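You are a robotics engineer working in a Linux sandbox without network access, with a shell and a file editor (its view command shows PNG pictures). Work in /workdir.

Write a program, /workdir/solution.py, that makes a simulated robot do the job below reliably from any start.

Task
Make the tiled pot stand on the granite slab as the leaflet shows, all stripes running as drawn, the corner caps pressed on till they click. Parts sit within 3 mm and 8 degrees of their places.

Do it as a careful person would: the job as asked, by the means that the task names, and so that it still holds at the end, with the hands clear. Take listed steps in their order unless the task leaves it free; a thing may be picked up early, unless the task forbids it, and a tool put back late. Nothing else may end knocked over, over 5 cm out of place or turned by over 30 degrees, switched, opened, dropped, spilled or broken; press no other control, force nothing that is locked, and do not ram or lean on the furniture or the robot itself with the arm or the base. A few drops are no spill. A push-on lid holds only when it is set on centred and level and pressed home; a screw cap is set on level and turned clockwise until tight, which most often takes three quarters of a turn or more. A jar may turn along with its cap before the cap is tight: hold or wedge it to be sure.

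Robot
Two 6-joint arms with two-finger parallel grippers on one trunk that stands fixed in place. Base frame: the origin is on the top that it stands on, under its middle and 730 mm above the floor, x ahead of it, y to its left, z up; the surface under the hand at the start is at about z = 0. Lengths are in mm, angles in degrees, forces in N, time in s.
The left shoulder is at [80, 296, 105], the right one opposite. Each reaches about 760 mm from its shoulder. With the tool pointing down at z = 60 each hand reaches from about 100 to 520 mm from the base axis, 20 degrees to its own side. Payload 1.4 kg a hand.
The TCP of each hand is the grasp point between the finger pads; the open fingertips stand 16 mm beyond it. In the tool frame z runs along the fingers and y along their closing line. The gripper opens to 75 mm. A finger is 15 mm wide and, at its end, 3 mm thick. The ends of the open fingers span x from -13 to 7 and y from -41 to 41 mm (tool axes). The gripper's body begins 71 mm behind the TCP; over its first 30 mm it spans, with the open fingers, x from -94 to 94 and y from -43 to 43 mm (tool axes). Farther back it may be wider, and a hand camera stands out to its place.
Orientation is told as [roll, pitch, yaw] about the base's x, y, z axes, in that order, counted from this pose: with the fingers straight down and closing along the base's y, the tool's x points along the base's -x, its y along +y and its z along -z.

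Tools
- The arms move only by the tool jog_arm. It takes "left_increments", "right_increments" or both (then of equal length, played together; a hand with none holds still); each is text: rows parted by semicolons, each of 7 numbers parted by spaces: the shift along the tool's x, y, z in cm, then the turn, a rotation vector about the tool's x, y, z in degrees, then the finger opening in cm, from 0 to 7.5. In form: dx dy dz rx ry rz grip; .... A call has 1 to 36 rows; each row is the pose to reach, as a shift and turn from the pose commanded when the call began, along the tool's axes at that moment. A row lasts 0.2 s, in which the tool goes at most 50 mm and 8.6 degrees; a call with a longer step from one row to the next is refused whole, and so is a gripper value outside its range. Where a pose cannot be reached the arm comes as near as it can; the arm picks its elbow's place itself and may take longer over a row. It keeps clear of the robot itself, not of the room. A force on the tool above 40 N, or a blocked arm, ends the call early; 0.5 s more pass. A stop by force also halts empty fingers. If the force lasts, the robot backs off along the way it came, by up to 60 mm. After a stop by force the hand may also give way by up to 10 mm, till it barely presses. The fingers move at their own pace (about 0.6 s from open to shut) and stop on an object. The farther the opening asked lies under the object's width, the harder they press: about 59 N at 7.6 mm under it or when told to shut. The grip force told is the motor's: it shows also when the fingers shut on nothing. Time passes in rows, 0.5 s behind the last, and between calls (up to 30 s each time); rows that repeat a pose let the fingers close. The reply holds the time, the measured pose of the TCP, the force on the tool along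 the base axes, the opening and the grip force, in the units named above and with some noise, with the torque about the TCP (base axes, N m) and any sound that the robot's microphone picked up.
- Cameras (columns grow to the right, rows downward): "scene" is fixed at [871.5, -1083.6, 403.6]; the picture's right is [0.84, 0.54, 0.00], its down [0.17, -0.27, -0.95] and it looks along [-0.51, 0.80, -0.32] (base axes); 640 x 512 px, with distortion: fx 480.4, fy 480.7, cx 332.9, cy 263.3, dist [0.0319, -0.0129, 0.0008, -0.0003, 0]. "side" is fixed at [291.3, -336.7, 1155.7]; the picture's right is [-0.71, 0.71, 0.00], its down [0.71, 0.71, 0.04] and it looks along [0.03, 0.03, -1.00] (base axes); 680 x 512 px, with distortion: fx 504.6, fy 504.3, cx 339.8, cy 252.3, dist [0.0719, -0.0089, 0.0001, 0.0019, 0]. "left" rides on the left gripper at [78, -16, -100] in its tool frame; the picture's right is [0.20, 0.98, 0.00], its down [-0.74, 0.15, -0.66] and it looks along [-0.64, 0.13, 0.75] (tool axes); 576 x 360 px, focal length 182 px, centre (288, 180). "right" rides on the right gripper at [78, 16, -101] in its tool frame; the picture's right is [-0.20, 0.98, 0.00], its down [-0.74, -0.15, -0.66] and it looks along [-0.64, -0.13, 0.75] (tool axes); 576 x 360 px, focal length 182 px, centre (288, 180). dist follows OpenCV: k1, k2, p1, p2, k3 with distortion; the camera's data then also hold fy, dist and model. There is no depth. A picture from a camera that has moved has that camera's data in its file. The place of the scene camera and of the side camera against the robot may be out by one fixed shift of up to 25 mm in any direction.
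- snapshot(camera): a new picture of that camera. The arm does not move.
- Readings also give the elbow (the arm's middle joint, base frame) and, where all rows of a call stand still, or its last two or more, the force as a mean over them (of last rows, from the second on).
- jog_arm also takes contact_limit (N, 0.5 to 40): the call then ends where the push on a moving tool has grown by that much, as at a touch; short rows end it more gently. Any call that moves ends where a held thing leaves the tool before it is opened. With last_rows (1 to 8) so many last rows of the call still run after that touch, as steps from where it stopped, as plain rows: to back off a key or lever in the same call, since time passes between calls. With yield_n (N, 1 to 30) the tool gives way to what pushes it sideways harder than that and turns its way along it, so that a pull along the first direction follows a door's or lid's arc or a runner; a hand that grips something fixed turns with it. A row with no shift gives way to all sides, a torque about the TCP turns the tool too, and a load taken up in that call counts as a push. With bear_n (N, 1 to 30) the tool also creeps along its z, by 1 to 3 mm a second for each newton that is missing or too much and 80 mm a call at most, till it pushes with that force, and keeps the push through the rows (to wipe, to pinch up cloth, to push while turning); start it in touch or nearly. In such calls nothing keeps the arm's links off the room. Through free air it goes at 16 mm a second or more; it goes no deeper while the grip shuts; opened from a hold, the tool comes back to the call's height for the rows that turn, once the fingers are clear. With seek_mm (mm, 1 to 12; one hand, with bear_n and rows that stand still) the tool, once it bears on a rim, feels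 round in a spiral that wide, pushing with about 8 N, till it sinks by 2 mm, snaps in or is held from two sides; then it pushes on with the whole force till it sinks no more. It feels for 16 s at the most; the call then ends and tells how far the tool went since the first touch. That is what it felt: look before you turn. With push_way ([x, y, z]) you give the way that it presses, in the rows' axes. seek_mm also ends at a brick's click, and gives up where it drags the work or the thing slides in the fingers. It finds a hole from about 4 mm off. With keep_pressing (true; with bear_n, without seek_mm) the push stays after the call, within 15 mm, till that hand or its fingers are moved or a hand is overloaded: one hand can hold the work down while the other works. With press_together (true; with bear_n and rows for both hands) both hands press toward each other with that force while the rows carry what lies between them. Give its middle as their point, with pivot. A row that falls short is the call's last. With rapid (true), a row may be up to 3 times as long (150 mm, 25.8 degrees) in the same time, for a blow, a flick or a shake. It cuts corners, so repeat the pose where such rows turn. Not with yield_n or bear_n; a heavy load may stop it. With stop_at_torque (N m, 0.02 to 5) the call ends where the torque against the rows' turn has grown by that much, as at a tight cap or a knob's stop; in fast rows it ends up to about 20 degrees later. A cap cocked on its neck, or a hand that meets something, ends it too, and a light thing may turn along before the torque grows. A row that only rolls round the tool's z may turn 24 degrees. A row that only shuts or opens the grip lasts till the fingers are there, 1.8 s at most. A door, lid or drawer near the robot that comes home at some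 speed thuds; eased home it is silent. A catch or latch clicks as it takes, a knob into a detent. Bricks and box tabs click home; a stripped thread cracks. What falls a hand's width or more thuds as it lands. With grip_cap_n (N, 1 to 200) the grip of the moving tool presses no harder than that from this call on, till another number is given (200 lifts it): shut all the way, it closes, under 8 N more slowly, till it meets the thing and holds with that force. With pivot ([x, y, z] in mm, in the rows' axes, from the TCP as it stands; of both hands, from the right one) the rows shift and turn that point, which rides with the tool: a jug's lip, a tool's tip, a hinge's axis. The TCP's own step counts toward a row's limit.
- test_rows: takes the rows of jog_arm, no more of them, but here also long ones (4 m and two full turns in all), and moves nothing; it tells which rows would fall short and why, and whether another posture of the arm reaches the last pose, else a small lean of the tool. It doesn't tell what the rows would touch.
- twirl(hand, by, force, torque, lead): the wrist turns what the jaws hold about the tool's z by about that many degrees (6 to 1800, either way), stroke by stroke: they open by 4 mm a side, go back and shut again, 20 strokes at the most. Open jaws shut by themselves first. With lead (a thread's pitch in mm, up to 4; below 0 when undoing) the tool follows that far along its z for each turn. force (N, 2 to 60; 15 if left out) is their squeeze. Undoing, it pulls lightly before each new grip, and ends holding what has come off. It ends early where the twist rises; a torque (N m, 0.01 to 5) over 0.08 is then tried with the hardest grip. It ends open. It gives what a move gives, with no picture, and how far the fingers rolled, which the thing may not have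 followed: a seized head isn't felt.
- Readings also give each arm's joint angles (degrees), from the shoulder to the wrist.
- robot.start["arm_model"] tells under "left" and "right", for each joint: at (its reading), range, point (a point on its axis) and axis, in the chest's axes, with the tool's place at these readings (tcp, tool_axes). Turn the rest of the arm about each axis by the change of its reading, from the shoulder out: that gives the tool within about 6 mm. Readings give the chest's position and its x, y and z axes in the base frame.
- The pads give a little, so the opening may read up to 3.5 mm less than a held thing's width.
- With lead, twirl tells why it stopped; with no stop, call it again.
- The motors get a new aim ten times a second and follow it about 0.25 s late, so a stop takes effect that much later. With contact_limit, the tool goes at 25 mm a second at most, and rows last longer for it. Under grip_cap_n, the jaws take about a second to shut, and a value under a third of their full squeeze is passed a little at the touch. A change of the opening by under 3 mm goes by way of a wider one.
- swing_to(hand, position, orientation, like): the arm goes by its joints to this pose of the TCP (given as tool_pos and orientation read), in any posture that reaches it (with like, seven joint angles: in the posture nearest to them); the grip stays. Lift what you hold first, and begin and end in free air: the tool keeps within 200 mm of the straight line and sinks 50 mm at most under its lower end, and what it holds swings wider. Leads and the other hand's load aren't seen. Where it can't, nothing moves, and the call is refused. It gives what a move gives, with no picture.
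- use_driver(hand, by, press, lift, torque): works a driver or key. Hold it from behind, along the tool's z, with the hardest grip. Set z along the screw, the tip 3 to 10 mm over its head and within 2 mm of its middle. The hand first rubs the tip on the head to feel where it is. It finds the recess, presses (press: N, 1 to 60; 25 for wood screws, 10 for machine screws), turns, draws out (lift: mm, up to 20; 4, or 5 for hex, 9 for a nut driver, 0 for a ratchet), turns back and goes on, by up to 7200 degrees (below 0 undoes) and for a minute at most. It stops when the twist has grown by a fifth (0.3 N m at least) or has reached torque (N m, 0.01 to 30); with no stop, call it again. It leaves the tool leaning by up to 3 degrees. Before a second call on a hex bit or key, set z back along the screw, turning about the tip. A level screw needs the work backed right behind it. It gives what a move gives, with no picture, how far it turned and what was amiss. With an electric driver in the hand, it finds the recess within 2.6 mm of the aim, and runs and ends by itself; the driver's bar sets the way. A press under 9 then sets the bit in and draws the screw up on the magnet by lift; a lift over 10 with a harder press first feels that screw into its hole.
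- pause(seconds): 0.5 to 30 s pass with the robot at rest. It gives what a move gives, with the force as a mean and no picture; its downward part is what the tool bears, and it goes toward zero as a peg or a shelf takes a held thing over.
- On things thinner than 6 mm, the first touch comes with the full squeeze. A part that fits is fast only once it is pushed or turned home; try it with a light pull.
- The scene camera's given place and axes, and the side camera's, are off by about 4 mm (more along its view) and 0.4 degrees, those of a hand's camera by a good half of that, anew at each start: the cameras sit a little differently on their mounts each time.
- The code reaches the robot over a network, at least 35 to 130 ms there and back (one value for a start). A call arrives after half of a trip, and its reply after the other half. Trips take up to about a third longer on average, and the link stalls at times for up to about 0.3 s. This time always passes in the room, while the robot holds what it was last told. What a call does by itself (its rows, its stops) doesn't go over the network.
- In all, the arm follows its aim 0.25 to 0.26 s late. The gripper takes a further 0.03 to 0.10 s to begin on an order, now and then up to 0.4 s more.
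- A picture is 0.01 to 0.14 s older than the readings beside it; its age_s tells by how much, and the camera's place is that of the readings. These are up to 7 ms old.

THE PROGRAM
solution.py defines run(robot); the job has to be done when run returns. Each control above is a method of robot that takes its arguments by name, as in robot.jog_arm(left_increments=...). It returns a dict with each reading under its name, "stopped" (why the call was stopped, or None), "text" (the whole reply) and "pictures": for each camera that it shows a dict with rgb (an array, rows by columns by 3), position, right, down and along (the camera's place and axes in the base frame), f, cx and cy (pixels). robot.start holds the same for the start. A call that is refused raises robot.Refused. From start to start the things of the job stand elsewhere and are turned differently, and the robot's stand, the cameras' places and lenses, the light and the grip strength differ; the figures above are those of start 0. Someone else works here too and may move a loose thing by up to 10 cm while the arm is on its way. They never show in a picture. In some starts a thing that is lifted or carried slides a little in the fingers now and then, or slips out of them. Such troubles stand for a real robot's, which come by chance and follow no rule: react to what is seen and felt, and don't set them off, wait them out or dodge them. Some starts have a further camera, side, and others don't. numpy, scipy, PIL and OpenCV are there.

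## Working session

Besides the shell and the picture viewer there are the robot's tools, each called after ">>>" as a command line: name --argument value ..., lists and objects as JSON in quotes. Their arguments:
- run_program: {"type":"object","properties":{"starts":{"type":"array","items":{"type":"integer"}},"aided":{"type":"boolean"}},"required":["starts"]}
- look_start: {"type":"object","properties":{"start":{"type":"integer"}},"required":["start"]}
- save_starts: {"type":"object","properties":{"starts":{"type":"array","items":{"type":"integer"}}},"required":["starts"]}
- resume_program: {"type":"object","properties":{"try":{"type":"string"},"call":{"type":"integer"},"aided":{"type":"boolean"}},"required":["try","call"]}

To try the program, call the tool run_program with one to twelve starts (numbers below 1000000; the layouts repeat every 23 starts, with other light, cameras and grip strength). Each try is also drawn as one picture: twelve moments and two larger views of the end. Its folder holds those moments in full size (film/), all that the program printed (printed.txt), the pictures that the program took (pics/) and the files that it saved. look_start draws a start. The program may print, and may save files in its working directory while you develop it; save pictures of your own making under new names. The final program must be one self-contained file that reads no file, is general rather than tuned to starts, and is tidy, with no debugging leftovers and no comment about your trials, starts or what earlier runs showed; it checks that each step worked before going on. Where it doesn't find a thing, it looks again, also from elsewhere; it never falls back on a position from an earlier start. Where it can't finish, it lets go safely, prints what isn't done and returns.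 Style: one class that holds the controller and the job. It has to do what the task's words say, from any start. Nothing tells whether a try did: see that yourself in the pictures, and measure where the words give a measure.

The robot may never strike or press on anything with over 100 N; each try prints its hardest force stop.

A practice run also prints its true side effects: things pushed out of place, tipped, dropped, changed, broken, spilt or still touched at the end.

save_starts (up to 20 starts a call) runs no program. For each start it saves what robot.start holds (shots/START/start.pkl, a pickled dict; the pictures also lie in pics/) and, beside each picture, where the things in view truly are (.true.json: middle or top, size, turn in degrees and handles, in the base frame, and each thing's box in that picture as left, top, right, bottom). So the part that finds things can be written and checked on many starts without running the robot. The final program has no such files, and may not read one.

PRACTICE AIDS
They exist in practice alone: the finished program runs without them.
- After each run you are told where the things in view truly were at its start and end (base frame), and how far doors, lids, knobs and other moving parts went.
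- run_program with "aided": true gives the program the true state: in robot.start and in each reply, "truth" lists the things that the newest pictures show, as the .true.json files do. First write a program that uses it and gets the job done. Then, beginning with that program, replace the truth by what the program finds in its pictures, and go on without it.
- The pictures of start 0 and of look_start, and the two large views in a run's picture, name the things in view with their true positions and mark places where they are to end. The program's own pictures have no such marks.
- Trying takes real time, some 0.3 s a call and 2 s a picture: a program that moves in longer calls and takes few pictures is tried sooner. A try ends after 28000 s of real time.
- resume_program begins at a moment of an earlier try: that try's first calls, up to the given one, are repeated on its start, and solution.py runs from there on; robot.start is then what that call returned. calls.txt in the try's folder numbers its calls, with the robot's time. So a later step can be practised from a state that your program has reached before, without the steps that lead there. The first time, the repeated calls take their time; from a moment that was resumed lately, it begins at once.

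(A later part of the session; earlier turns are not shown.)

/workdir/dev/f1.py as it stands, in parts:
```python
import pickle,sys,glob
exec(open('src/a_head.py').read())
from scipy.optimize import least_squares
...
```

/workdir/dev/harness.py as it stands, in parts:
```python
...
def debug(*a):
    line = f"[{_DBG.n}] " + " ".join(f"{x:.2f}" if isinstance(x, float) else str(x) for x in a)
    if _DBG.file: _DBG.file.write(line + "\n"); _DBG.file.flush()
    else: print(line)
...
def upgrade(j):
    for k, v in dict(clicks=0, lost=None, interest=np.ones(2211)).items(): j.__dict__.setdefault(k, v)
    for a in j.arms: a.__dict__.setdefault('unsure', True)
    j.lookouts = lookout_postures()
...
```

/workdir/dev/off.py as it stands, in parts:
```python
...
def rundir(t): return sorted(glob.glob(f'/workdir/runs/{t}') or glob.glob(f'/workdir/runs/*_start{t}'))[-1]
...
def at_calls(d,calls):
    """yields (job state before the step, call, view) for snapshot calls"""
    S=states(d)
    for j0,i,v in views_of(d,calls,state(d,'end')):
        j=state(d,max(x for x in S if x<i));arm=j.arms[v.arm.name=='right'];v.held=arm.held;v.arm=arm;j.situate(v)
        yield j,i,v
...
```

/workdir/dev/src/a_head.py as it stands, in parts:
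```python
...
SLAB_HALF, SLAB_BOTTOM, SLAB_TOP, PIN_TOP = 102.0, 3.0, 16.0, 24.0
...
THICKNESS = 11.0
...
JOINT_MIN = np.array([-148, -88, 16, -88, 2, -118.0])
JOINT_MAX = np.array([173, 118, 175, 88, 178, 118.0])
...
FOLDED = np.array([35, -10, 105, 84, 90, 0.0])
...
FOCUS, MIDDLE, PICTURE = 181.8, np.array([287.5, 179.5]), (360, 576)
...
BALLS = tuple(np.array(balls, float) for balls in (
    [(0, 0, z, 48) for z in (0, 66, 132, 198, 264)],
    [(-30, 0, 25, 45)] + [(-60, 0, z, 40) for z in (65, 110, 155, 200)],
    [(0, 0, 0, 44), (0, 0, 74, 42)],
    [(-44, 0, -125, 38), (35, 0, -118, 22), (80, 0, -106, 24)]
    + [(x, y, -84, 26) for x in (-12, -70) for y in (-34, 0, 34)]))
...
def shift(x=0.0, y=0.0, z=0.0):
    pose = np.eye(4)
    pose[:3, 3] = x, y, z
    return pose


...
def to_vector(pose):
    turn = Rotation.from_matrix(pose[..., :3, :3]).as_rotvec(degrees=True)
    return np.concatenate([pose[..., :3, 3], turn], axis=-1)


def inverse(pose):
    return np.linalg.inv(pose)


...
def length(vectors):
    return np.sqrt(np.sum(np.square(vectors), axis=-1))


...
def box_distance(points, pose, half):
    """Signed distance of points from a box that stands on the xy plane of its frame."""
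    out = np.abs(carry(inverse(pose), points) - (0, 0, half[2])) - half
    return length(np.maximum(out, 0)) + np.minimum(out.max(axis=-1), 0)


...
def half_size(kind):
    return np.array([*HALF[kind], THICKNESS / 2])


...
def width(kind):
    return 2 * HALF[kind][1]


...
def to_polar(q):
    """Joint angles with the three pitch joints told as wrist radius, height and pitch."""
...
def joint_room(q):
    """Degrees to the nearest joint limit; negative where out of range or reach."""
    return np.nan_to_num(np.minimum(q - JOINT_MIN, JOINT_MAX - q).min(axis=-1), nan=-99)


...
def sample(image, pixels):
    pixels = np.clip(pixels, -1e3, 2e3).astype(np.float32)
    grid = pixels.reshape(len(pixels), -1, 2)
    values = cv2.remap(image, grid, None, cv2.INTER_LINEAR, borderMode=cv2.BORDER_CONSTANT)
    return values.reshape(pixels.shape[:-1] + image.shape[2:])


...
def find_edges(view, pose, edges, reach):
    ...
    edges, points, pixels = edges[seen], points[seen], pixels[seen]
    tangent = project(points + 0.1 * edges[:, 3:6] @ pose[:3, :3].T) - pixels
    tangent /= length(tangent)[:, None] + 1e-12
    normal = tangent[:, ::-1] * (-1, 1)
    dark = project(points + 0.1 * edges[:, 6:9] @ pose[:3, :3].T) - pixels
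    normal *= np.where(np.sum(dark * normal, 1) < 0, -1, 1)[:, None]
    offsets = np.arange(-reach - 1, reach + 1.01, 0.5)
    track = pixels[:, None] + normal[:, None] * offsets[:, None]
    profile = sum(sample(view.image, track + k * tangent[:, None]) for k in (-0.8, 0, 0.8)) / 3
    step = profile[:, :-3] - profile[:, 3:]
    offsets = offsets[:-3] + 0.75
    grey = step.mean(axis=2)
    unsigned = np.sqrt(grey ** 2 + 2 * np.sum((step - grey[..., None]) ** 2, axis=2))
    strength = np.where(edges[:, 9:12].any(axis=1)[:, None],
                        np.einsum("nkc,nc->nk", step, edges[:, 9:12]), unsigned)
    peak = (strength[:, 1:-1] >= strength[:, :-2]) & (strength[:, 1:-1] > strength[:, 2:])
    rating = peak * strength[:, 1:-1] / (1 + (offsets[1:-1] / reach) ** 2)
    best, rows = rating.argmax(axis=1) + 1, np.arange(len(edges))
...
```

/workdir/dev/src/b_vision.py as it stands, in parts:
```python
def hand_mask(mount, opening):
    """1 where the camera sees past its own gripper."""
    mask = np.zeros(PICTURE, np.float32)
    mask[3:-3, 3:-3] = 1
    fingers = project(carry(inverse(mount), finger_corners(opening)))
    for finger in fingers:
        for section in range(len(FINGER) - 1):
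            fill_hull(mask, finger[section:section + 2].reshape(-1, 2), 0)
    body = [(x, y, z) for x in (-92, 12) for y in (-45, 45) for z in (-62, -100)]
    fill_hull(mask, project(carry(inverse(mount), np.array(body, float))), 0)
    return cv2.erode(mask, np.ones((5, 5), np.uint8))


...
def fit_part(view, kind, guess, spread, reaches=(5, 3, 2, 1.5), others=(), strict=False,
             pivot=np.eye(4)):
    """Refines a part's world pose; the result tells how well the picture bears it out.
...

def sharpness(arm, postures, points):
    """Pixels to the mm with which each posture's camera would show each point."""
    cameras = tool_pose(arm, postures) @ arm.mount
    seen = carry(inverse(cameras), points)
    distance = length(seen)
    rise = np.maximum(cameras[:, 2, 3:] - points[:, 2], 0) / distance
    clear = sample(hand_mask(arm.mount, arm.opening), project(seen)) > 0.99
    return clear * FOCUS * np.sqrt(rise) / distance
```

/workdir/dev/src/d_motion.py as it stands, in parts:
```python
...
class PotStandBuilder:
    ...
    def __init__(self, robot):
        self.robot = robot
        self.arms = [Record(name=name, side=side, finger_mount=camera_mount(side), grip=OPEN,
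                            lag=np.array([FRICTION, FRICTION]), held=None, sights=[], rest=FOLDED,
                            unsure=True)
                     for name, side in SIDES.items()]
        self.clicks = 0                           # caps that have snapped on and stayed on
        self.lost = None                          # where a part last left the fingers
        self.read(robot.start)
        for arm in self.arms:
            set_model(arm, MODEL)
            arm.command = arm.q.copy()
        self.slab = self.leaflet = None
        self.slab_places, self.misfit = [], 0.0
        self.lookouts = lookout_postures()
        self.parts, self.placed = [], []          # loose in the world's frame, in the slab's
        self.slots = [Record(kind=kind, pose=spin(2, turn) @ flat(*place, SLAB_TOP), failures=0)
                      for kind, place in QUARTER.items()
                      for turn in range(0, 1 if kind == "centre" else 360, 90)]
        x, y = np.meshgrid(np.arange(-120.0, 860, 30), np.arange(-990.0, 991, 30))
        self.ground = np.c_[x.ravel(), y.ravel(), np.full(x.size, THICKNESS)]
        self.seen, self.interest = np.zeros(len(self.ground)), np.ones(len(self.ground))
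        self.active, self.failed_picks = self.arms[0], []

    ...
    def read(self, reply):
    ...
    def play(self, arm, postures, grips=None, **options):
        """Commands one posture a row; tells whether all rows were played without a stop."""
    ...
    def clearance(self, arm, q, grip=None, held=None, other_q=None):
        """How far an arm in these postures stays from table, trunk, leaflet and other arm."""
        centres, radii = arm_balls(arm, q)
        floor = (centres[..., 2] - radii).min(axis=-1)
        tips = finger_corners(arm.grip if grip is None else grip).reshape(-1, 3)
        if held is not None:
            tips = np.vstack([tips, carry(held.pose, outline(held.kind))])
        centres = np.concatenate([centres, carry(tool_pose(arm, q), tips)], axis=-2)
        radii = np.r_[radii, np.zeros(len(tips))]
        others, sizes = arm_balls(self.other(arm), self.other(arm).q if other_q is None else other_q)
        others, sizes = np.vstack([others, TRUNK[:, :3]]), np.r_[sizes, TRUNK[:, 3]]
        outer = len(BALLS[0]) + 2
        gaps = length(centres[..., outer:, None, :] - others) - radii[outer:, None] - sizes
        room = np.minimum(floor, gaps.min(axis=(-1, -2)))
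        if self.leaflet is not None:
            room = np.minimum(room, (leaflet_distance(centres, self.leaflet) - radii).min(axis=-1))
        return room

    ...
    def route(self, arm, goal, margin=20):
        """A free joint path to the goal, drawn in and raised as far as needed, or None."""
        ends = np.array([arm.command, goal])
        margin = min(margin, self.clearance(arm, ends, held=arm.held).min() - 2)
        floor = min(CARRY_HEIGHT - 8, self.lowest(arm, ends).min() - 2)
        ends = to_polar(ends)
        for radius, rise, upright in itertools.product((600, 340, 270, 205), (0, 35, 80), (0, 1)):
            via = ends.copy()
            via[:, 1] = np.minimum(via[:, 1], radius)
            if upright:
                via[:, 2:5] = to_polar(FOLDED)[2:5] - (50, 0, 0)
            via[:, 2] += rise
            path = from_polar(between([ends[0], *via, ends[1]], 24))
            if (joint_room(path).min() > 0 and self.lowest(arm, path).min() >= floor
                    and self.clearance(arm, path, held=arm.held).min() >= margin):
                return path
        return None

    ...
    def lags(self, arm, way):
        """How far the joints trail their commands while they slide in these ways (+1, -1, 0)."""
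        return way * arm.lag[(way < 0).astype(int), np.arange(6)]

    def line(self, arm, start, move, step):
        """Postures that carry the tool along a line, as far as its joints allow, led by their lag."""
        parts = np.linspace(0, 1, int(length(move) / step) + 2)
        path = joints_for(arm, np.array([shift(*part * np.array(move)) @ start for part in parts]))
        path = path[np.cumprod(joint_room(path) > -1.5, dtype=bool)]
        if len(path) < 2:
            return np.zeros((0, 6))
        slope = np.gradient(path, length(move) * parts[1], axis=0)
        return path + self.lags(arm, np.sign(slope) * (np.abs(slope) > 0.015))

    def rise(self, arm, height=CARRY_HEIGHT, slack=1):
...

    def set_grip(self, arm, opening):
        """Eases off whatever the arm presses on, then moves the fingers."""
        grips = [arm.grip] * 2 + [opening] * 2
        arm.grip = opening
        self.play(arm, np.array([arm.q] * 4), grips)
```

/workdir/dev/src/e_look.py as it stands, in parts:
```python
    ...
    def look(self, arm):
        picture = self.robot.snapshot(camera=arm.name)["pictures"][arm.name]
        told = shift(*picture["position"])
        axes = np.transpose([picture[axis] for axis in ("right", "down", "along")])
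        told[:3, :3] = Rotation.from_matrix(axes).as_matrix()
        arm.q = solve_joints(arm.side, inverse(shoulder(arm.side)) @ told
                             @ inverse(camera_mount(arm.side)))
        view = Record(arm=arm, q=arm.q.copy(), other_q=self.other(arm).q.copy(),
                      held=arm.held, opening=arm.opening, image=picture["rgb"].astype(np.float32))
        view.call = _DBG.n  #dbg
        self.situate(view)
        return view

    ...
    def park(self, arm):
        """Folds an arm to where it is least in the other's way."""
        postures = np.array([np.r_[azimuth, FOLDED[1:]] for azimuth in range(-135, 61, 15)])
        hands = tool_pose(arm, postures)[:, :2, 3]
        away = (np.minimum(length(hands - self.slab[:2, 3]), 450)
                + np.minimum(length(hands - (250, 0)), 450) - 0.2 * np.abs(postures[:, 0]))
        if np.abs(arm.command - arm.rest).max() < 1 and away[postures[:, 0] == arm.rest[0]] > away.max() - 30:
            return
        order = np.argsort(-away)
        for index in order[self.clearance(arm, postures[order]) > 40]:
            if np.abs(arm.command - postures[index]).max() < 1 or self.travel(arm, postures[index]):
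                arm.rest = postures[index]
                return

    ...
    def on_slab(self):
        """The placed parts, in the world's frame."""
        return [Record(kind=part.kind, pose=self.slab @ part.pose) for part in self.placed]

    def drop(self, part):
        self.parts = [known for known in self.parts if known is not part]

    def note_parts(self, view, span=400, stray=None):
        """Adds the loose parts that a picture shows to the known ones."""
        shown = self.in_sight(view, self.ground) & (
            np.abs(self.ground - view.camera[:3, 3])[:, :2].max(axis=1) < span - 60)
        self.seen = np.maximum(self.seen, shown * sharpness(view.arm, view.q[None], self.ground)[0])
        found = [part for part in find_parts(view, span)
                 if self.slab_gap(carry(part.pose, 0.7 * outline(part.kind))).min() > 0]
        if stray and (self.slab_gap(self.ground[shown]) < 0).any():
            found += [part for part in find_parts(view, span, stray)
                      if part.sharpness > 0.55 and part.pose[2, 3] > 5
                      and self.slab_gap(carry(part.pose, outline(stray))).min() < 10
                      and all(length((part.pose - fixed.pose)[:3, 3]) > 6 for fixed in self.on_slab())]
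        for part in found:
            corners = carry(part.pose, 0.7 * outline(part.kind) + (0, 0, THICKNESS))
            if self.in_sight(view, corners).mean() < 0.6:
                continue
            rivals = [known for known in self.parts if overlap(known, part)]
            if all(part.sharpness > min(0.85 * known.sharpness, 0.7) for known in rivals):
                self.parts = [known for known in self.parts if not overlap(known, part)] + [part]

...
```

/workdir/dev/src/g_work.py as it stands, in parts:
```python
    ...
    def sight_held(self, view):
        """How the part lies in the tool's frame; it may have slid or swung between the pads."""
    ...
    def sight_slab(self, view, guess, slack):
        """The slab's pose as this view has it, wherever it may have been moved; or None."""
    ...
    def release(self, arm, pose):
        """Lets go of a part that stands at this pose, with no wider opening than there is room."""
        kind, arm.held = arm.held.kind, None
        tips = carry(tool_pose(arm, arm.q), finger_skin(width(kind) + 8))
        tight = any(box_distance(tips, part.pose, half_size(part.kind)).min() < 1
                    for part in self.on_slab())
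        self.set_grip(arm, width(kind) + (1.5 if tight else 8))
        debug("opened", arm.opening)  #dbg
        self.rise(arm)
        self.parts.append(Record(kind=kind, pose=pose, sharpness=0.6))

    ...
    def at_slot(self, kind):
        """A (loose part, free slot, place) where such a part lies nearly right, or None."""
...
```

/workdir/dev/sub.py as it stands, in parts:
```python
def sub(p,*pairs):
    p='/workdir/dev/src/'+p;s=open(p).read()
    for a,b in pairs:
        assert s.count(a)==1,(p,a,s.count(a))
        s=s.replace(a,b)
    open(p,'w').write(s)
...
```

```bash
cd /workdir/dev; python3 - <<'E'
from sub import *
sub('a_head.py',
("values = cv2.remap(image, grid, None, cv2.INTER_LINEAR, borderMode=cv2.BORDER_CONSTANT)","values = cv2.remap(np.asarray(image, np.float32), grid, None, cv2.INTER_LINEAR)"),
("""    profile = sum(sample(view.image, track + k * tangent[:, None]) for k in (-0.8, 0, 0.8)) / 3
""","""    tracks = track[:, None] + np.array([-0.8, 0, 0.8])[:, None, None] * tangent[:, None, None]
    profile = sample(view.image, tracks).mean(axis=1)
"""))
sub('b_vision.py',("mask = np.zeros(PICTURE, np.float32)","mask = np.zeros(PICTURE, np.uint8)"))
sub('e_look.py',('image=picture["rgb"].astype(np.float32))','image=picture["rgb"])'),
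("""        postures = np.array([np.r_[azimuth, FOLDED[1:]] for azimuth in range(-135, 61, 15)])
""","""        if np.abs(arm.command - arm.rest).max() < 1 and length(self.slab[:2, 3] - arm.shunned) < 40:
            return
        postures = np.array([np.r_[azimuth, FOLDED[1:]] for azimuth in range(-135, 61, 15)])
"""),
("""        if np.abs(arm.command - arm.rest).max() < 1 and away[postures[:, 0] == arm.rest[0]] > away.max() - 30:
            return
""",""),
("                arm.rest = postures[index]\n","                arm.rest, arm.shunned = postures[index], self.slab[:2, 3]\n"),
("""                      and all(length((part.pose - fixed.pose)[:3, 3]) > 6 for fixed in self.on_slab())]
""","""                      and not self.is_placed(view, part)]
"""),
("""    def drop(self, part):
""","""    def is_placed(self, view, part):
        \"\"\"Whether what a view shows as a loose part may just be one of the placed ones.\"\"\"
        middle = along_ray(view, part.pose, SLAB_TOP)[None, :3, 3] + (0, 0, THICKNESS / 2)
        return any(box_distance(middle, fixed.pose, half_size(fixed.kind))[0] < 0
                   and length((fixed.pose[:3, 3] - middle[0])[:2]) < (45 if fixed.kind == "strip" else 9)
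                   for fixed in self.on_slab() if fixed.kind == part.kind)

    def drop(self, part):
"""))
sub('b_vision.py',("def sharpness(arm, postures, points):","""def along_ray(view, pose, height):
    \"\"\"The pose, moved to this height along the ray on which the view shows it.\"\"\"
    ray = (pose @ shift(z=THICKNESS / 2) - view.camera)[:3, 3]
    return shift(*ray * (height - pose[2, 3]) / ray[2]) @ pose


def sharpness(arm, postures, points):"""))
sub('d_motion.py',
("unsure=True)\n","shunned=np.inf, unsure=True)\n"),
("""        floor = (centres[..., 2] - radii).min(axis=-1)
""","""        floor = (centres[..., 2] - radii).min(axis=-1)
        upper, hand = len(BALLS[0]), -len(BALLS[3])
        fold = (length(centres[..., hand:, None, :] - centres[..., None, :upper, :])
                - radii[hand:, None] - radii[:upper]).min(axis=(-1, -2)) - 16
        floor = np.where(fold > 0, floor, np.minimum(floor, fold))
"""),
("\"\"\"How far an arm in these postures stays from table, trunk, leaflet and other arm.\"\"\"","\"\"\"How far an arm in these postures stays from table, leaflet, robot and itself.\"\"\""),
("outer = len(BALLS[0]) + 2","outer = upper + 2"),
("""        ends = to_polar(ends)
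""","""        slack = min(0, joint_room(ends).min() - 0.5)
        ends = to_polar(ends)
"""),
("joint_room(path).min() > 0 and","joint_room(path).min() > slack and"),
("""        return path + self.lags(arm, np.sign(slope) * (np.abs(slope) > 0.015))
""","""        path += self.lags(arm, np.sign(slope) * (np.abs(slope) > 0.015))
        return np.clip(path, JOINT_MIN - 1, JOINT_MAX + 1)
"""),
("""    def set_grip(self, arm, opening):
        \"\"\"Eases off whatever the arm presses on, then moves the fingers.\"\"\"
        grips = [arm.grip] * 2 + [opening] * 2
        arm.grip = opening
        self.play(arm, np.array([arm.q] * 4), grips)
""","""    def set_grip(self, arm, opening, ease=False):
        \"\"\"Moves the fingers; with ease, the arm first eases off whatever it presses on.\"\"\"
        grips = [arm.grip] * 2 * ease + [opening] * 2
        arm.grip = opening
        self.play(arm, np.array([arm.q if ease else arm.command] * len(grips)), grips)
"""))
sub('g_work.py',("self.set_grip(arm, width(kind) + (1.5 if tight else 8))","self.set_grip(arm, width(kind) + (1.5 if tight else 8), ease=True)"))
E
sed -i "s/for a in j.arms: a.__dict__.setdefault('unsure', True)/for a in j.arms: a.__dict__.setdefault('unsure', True); a.__dict__.setdefault('shunned', np.inf)/" harness.py
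cat > t34.py <<'E'
from off import *
import off; off.debug=lambda *a:0
for run in ('009_start17','009_start2','009_start4'):
    d=rundir(run);txt=open(d+'/debug.txt').read()
    J={int(m):k for m,k in re.findall(r'\[(\d+)\] JUDGE (\w+) ',txt)}
    M={int(m):k for m,k in re.findall(r'\[(\d+)\] MISS (centre|grey|cream|strip) 2 ',txt) if int(m)<870}
    for j,i,v in at_calls(d,list(J)+list(M)):
        if run=='009_start2' and i>280: j.placed=[p for p in j.placed if p.kind!='strip' or (j.slab@p.pose)[0,3]>380 or (j.slab@p.pose)[1,3]<-100]
        for p in j.placed: p.pose=p.place
        sl=j.sight_slab(v,j.slab,4)
        if sl is None: print(i,'no slab');continue
        if i in M:
            T=inverse(sl)@v.tool@j.sight_held(v);s=min((s for s in j.slots if s.kind==M[i]),key=lambda s:length((s.pose-T)[:2,3]))
            print(run[9:],i,'held',M[i],(T-s.pose)[:3,3].round(1));continue
        kind=J[i];n=j.at_slot(kind)
        if n is None: continue
        place=n[2];others=j.on_slab()
        sp={'cap':(2,2,.7,.5,.5,.01),'strip':(2,2,2.5,.5,3,1)}.get(kind,(2,2,2.5,3,3,2))
        f=fit_part(v,kind,sl@place,sp,(6,4,2.5,1.5),others)
        print(run[9:],i,'JUDGE',kind,to_vector(inverse(sl@place)@f.pose).round(1),round(f.share,2),round(f.likeness,2))
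E
python3 t34.py | sed 's/  */ /g' | awk '{printf "%s | ",$0; if(NR%2==0)print ""}'
```

```text
17 73 JUDGE cap [-0.9 0.6 0. 0. -0. -0. ] 0.94 1.0 | 17 88 JUDGE cap [-0.1 0.8 -0.1 -0.1 -0. 0. ] 1.0 1.0 | 
17 105 JUDGE cap [ 0.1 -2.2 -0.3 -0. -0.1 -0. ] 0.66 1.0 | 17 109 JUDGE cap [-1.3 -4.7 0.4 -0.1 -0. 0. ] 0.46 1.0 | 
17 113 JUDGE cap [-1.4 -4.9 0.5 -0. -0. 0. ] 0.4 1.0 | 17 117 JUDGE cap [-0.7 -6. 0.5 -0. -0. 0. ] 0.44 1.0 | 
17 207 JUDGE cap [ 0.3 -0.6 0.1 -0.1 -0.1 0. ] 0.98 1.0 | 17 261 JUDGE cap [ 1.5 -0.5 0.6 -0.1 -0. 0. ] 0.64 1.0 | 
17 278 JUDGE cap [-0.1 -0.7 -0.1 -0. -0.1 -0. ] 0.98 1.0 | 17 297 held strip [ 0.3 -1.7 8.1] | 
17 302 JUDGE strip [ 2.4 -0.5 3.3 0.1 -2. -0.5] 0.98 0.87 | 17 316 held strip [ 0.1 -1. 1.1] | 
17 319 JUDGE strip [ 1.2 0.4 1.2 -0. -0.3 0.1] 0.92 0.71 | 17 331 held strip [-0.9 0.1 4.4] | 
17 334 JUDGE strip [-0.9 0.1 -0.7 0.1 0.5 0.1] 0.82 0.8 | 17 369 held strip [ 0.3 0.4 -0.1] | 
17 372 JUDGE strip [-0.7 -0.6 0. -0. 0.1 0.1] 0.76 0.73 | 17 389 held strip [-0. 0.1 0.7] | 
17 392 JUDGE strip [-2.1 0.4 3.2 -0.1 2. -0.4] 0.92 0.88 | 17 408 held strip [ 0.9 -1.6 8.1] | 
17 430 held strip [-0.3 0.1 0.9] | 17 433 JUDGE strip [ 0.8 0. -0.5 0. -0.1 0.1] 0.98 0.87 | 
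17 447 held strip [ 0.2 -1.1 2.8] | 17 450 JUDGE strip [ 0.2 -0.1 -0.1 -0. 0.1 0. ] 0.98 0.84 | 
17 463 held centre [-0.9 -0.3 0.6] | 17 466 JUDGE centre [-0.8 -0.3 0.2 0.4 0.6 0.2] 0.96 0.95 | 
17 478 held grey [-0.7 0.4 1. ] | 17 481 JUDGE grey [ 0.4 0.1 0. -0.9 -0.3 -0.2] 0.94 0.97 | 
17 511 held grey [-0.2 1.1 0.4] | 17 514 JUDGE grey [-0. 0.8 -0.2 -0.5 0.3 0.2] 0.97 0.98 | 
17 528 held grey [0.2 0.5 0.8] | 17 531 JUDGE grey [ 0.1 0.3 -0.2 -0.2 -0. 0.1] 0.94 0.97 | 
17 560 held grey [-0.3 0. -0.5] | 17 582 held grey [ 0.2 -0.4 -0.2] | 
17 604 held grey [-0.4 -1. 0.2] | 17 642 held grey [ 0.5 -0.5 0.6] | 
17 664 held grey [ 0.3 -0.4 0.8] | 17 679 JUDGE grey [-0. -0.3 -0.1 0.5 -0.6 -0.1] 0.99 0.97 | 
17 688 JUDGE grey [ 0.1 -0.6 -0.6 0.3 -0.1 -0. ] 1.0 0.97 | 17 694 JUDGE grey [ 0.2 -0.5 -0.8 0.1 0.3 0.1] 0.99 0.87 | 
17 706 held cream [-0.6 -0.1 0.3] | 17 726 held cream [-0.4 -0. 0.6] | 
17 744 held cream [ 2.5 -0.4 4.6] | 17 775 held cream [1.4 0.3 6. ] | 
17 782 JUDGE cream [-0.3 -0.3 -0.3 -0. -0.5 -0.2] 1.0 0.91 | 17 789 JUDGE cream [-0.3 -0.4 -0.5 0.5 -0. -0. ] 1.0 0.94 | 
17 795 JUDGE cream [-1. 0. -0.8 0.1 -0.4 -0.2] 1.0 0.9 | 17 801 JUDGE cream [-0.9 -0.1 -0.2 0.3 0.6 -0. ] 1.0 0.95 | 
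17 829 held cream [-0.3 -0.2 1.6] | 17 832 JUDGE cream [ 0.1 -0.2 0.7 -0.4 0.1 0.1] 1.0 0.92 | 
17 846 held cream [-0. -0. -0.] | 17 849 JUDGE cream [ 0.5 -0.1 -0.7 -0.2 -0.5 -0.1] 1.0 0.94 | 
17 863 held cream [ 3. -0.7 4.6] | 2 66 JUDGE cap [ 0.8 0.3 0.1 -0.1 -0. 0. ] 0.96 1.0 | 
2 83 JUDGE cap [-0.4 -0.5 0.2 0.1 -0. -0. ] 0.92 1.0 | 2 98 JUDGE cap [ 0.2 0.3 -0.1 -0. -0. 0. ] 1.0 1.0 | 
2 117 JUDGE cap [ 0.4 -0.3 -0.2 -0. -0.1 -0. ] 0.98 1.0 | 2 133 held strip [-0.1 0. 0.1] | 
2 136 JUDGE strip [ 0.3 -1. 0.7 -0. -1.7 -0.8] 0.69 0.8 | 2 150 held strip [ 0.7 -1.9 0.1] | 
2 153 JUDGE strip [ 1.7 0.8 4.6 0. -2.6 -0.6] 0.74 0.57 | 2 162 JUDGE strip [-2.2 0.2 5.5 0.1 1.7 0.2] 0.81 0.81 | 
2 217 held strip [ 0.8 0.8 -1.3] | 2 220 JUDGE strip [-0.8 0.1 1.3 -0. 0.9 -0.2] 0.99 0.91 | 
2 278 held strip [-0.5 0.3 0.3] | 2 281 JUDGE strip [-1.6 0.5 1.7 -0. 0.7 -0.4] 0.92 0.96 | 
2 292 JUDGE strip [-0.3 1.1 0.3 0.1 -0.4 -0.2] 0.84 0.94 | 2 308 held centre [-0.4 0.8 3.7] | 
2 330 held centre [0.6 1.1 3.7] | 2 352 held centre [-0.5 0.9 3.7] | 
2 385 held centre [0.1 0.2 0.6] | 2 388 JUDGE centre [-0.3 0.3 1.3 -0.4 0.6 0. ] 0.95 0.96 | 
2 401 held grey [-0.9 -0.2 0.5] | 2 404 JUDGE grey [-0.7 -0.4 0. -0.1 -0.5 0.4] 0.9 0.97 | 
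2 431 held grey [-0.1 0.2 1.3] | 2 434 JUDGE grey [-0. -0.6 0. -0.2 -0.8 0.1] 0.97 0.97 | 
4 68 JUDGE cap [ 0.2 -0.8 0.1 0. -0. -0. ] 0.92 1.0 | 4 83 JUDGE cap [ 0.6 -0.3 0.1 -0. 0.1 -0. ] 0.88 1.0 | 
4 100 JUDGE cap [-0.3 0.8 0.1 0.1 -0.1 0. ] 0.98 1.0 | 4 117 JUDGE cap [ 0.3 -0.2 -0.2 -0.1 -0.1 -0. ] 1.0 1.0 | 
4 138 JUDGE cap [ 0.5 0.2 -0. 0.1 0. 0. ] 0.96 1.0 | 4 154 held strip [0.3 0.2 0.3] | 
4 157 JUDGE strip [ 1. -0.6 -0.8 -0.1 -0.4 -0.1] 0.95 0.88 | 4 175 held strip [-0.2 0.4 1.1] | 
4 178 JUDGE strip [-1.3 -1.6 3.4 -0. 1.1 -0.2] 0.68 0.77 | 4 190 held strip [-0.3 -0.1 -0.6] | 
4 193 JUDGE strip [-1.3 -0.2 2.3 -0.1 1. -0.3] 0.84 0.88 | 4 207 held strip [-0.8 0. 1.7] | 
4 210 JUDGE strip [-0.1 -1.3 0.5 0. 0.2 -0.5] 0.73 0.69 | 4 224 held strip [-0.5 -0.3 1. ] | 
4 227 JUDGE strip [0.5 0. 0.7 0.1 0.4 0. ] 0.8 0.77 | 4 239 held strip [ 0.9 0.5 11.8] | 
4 246 JUDGE strip [ 1.9 -0.4 3. 0.1 -1.7 -0.3] 0.95 0.65 | 4 263 JUDGE strip [ 0.6 -0.5 1.5 -0. 0.4 -0.2] 0.81 0.88 | 
4 306 held strip [ 0.3 -0.5 12.4] | 4 324 held strip [-0.8 -0.1 10.1] | 
4 346 held strip [-0.1 -0.4 12.8] | 4 375 held strip [-0.3 -0. 0.5] | 
4 378 JUDGE strip [-0.6 -0.2 1.3 -0.1 0.6 -0.2] 0.87 0.81 | 
```

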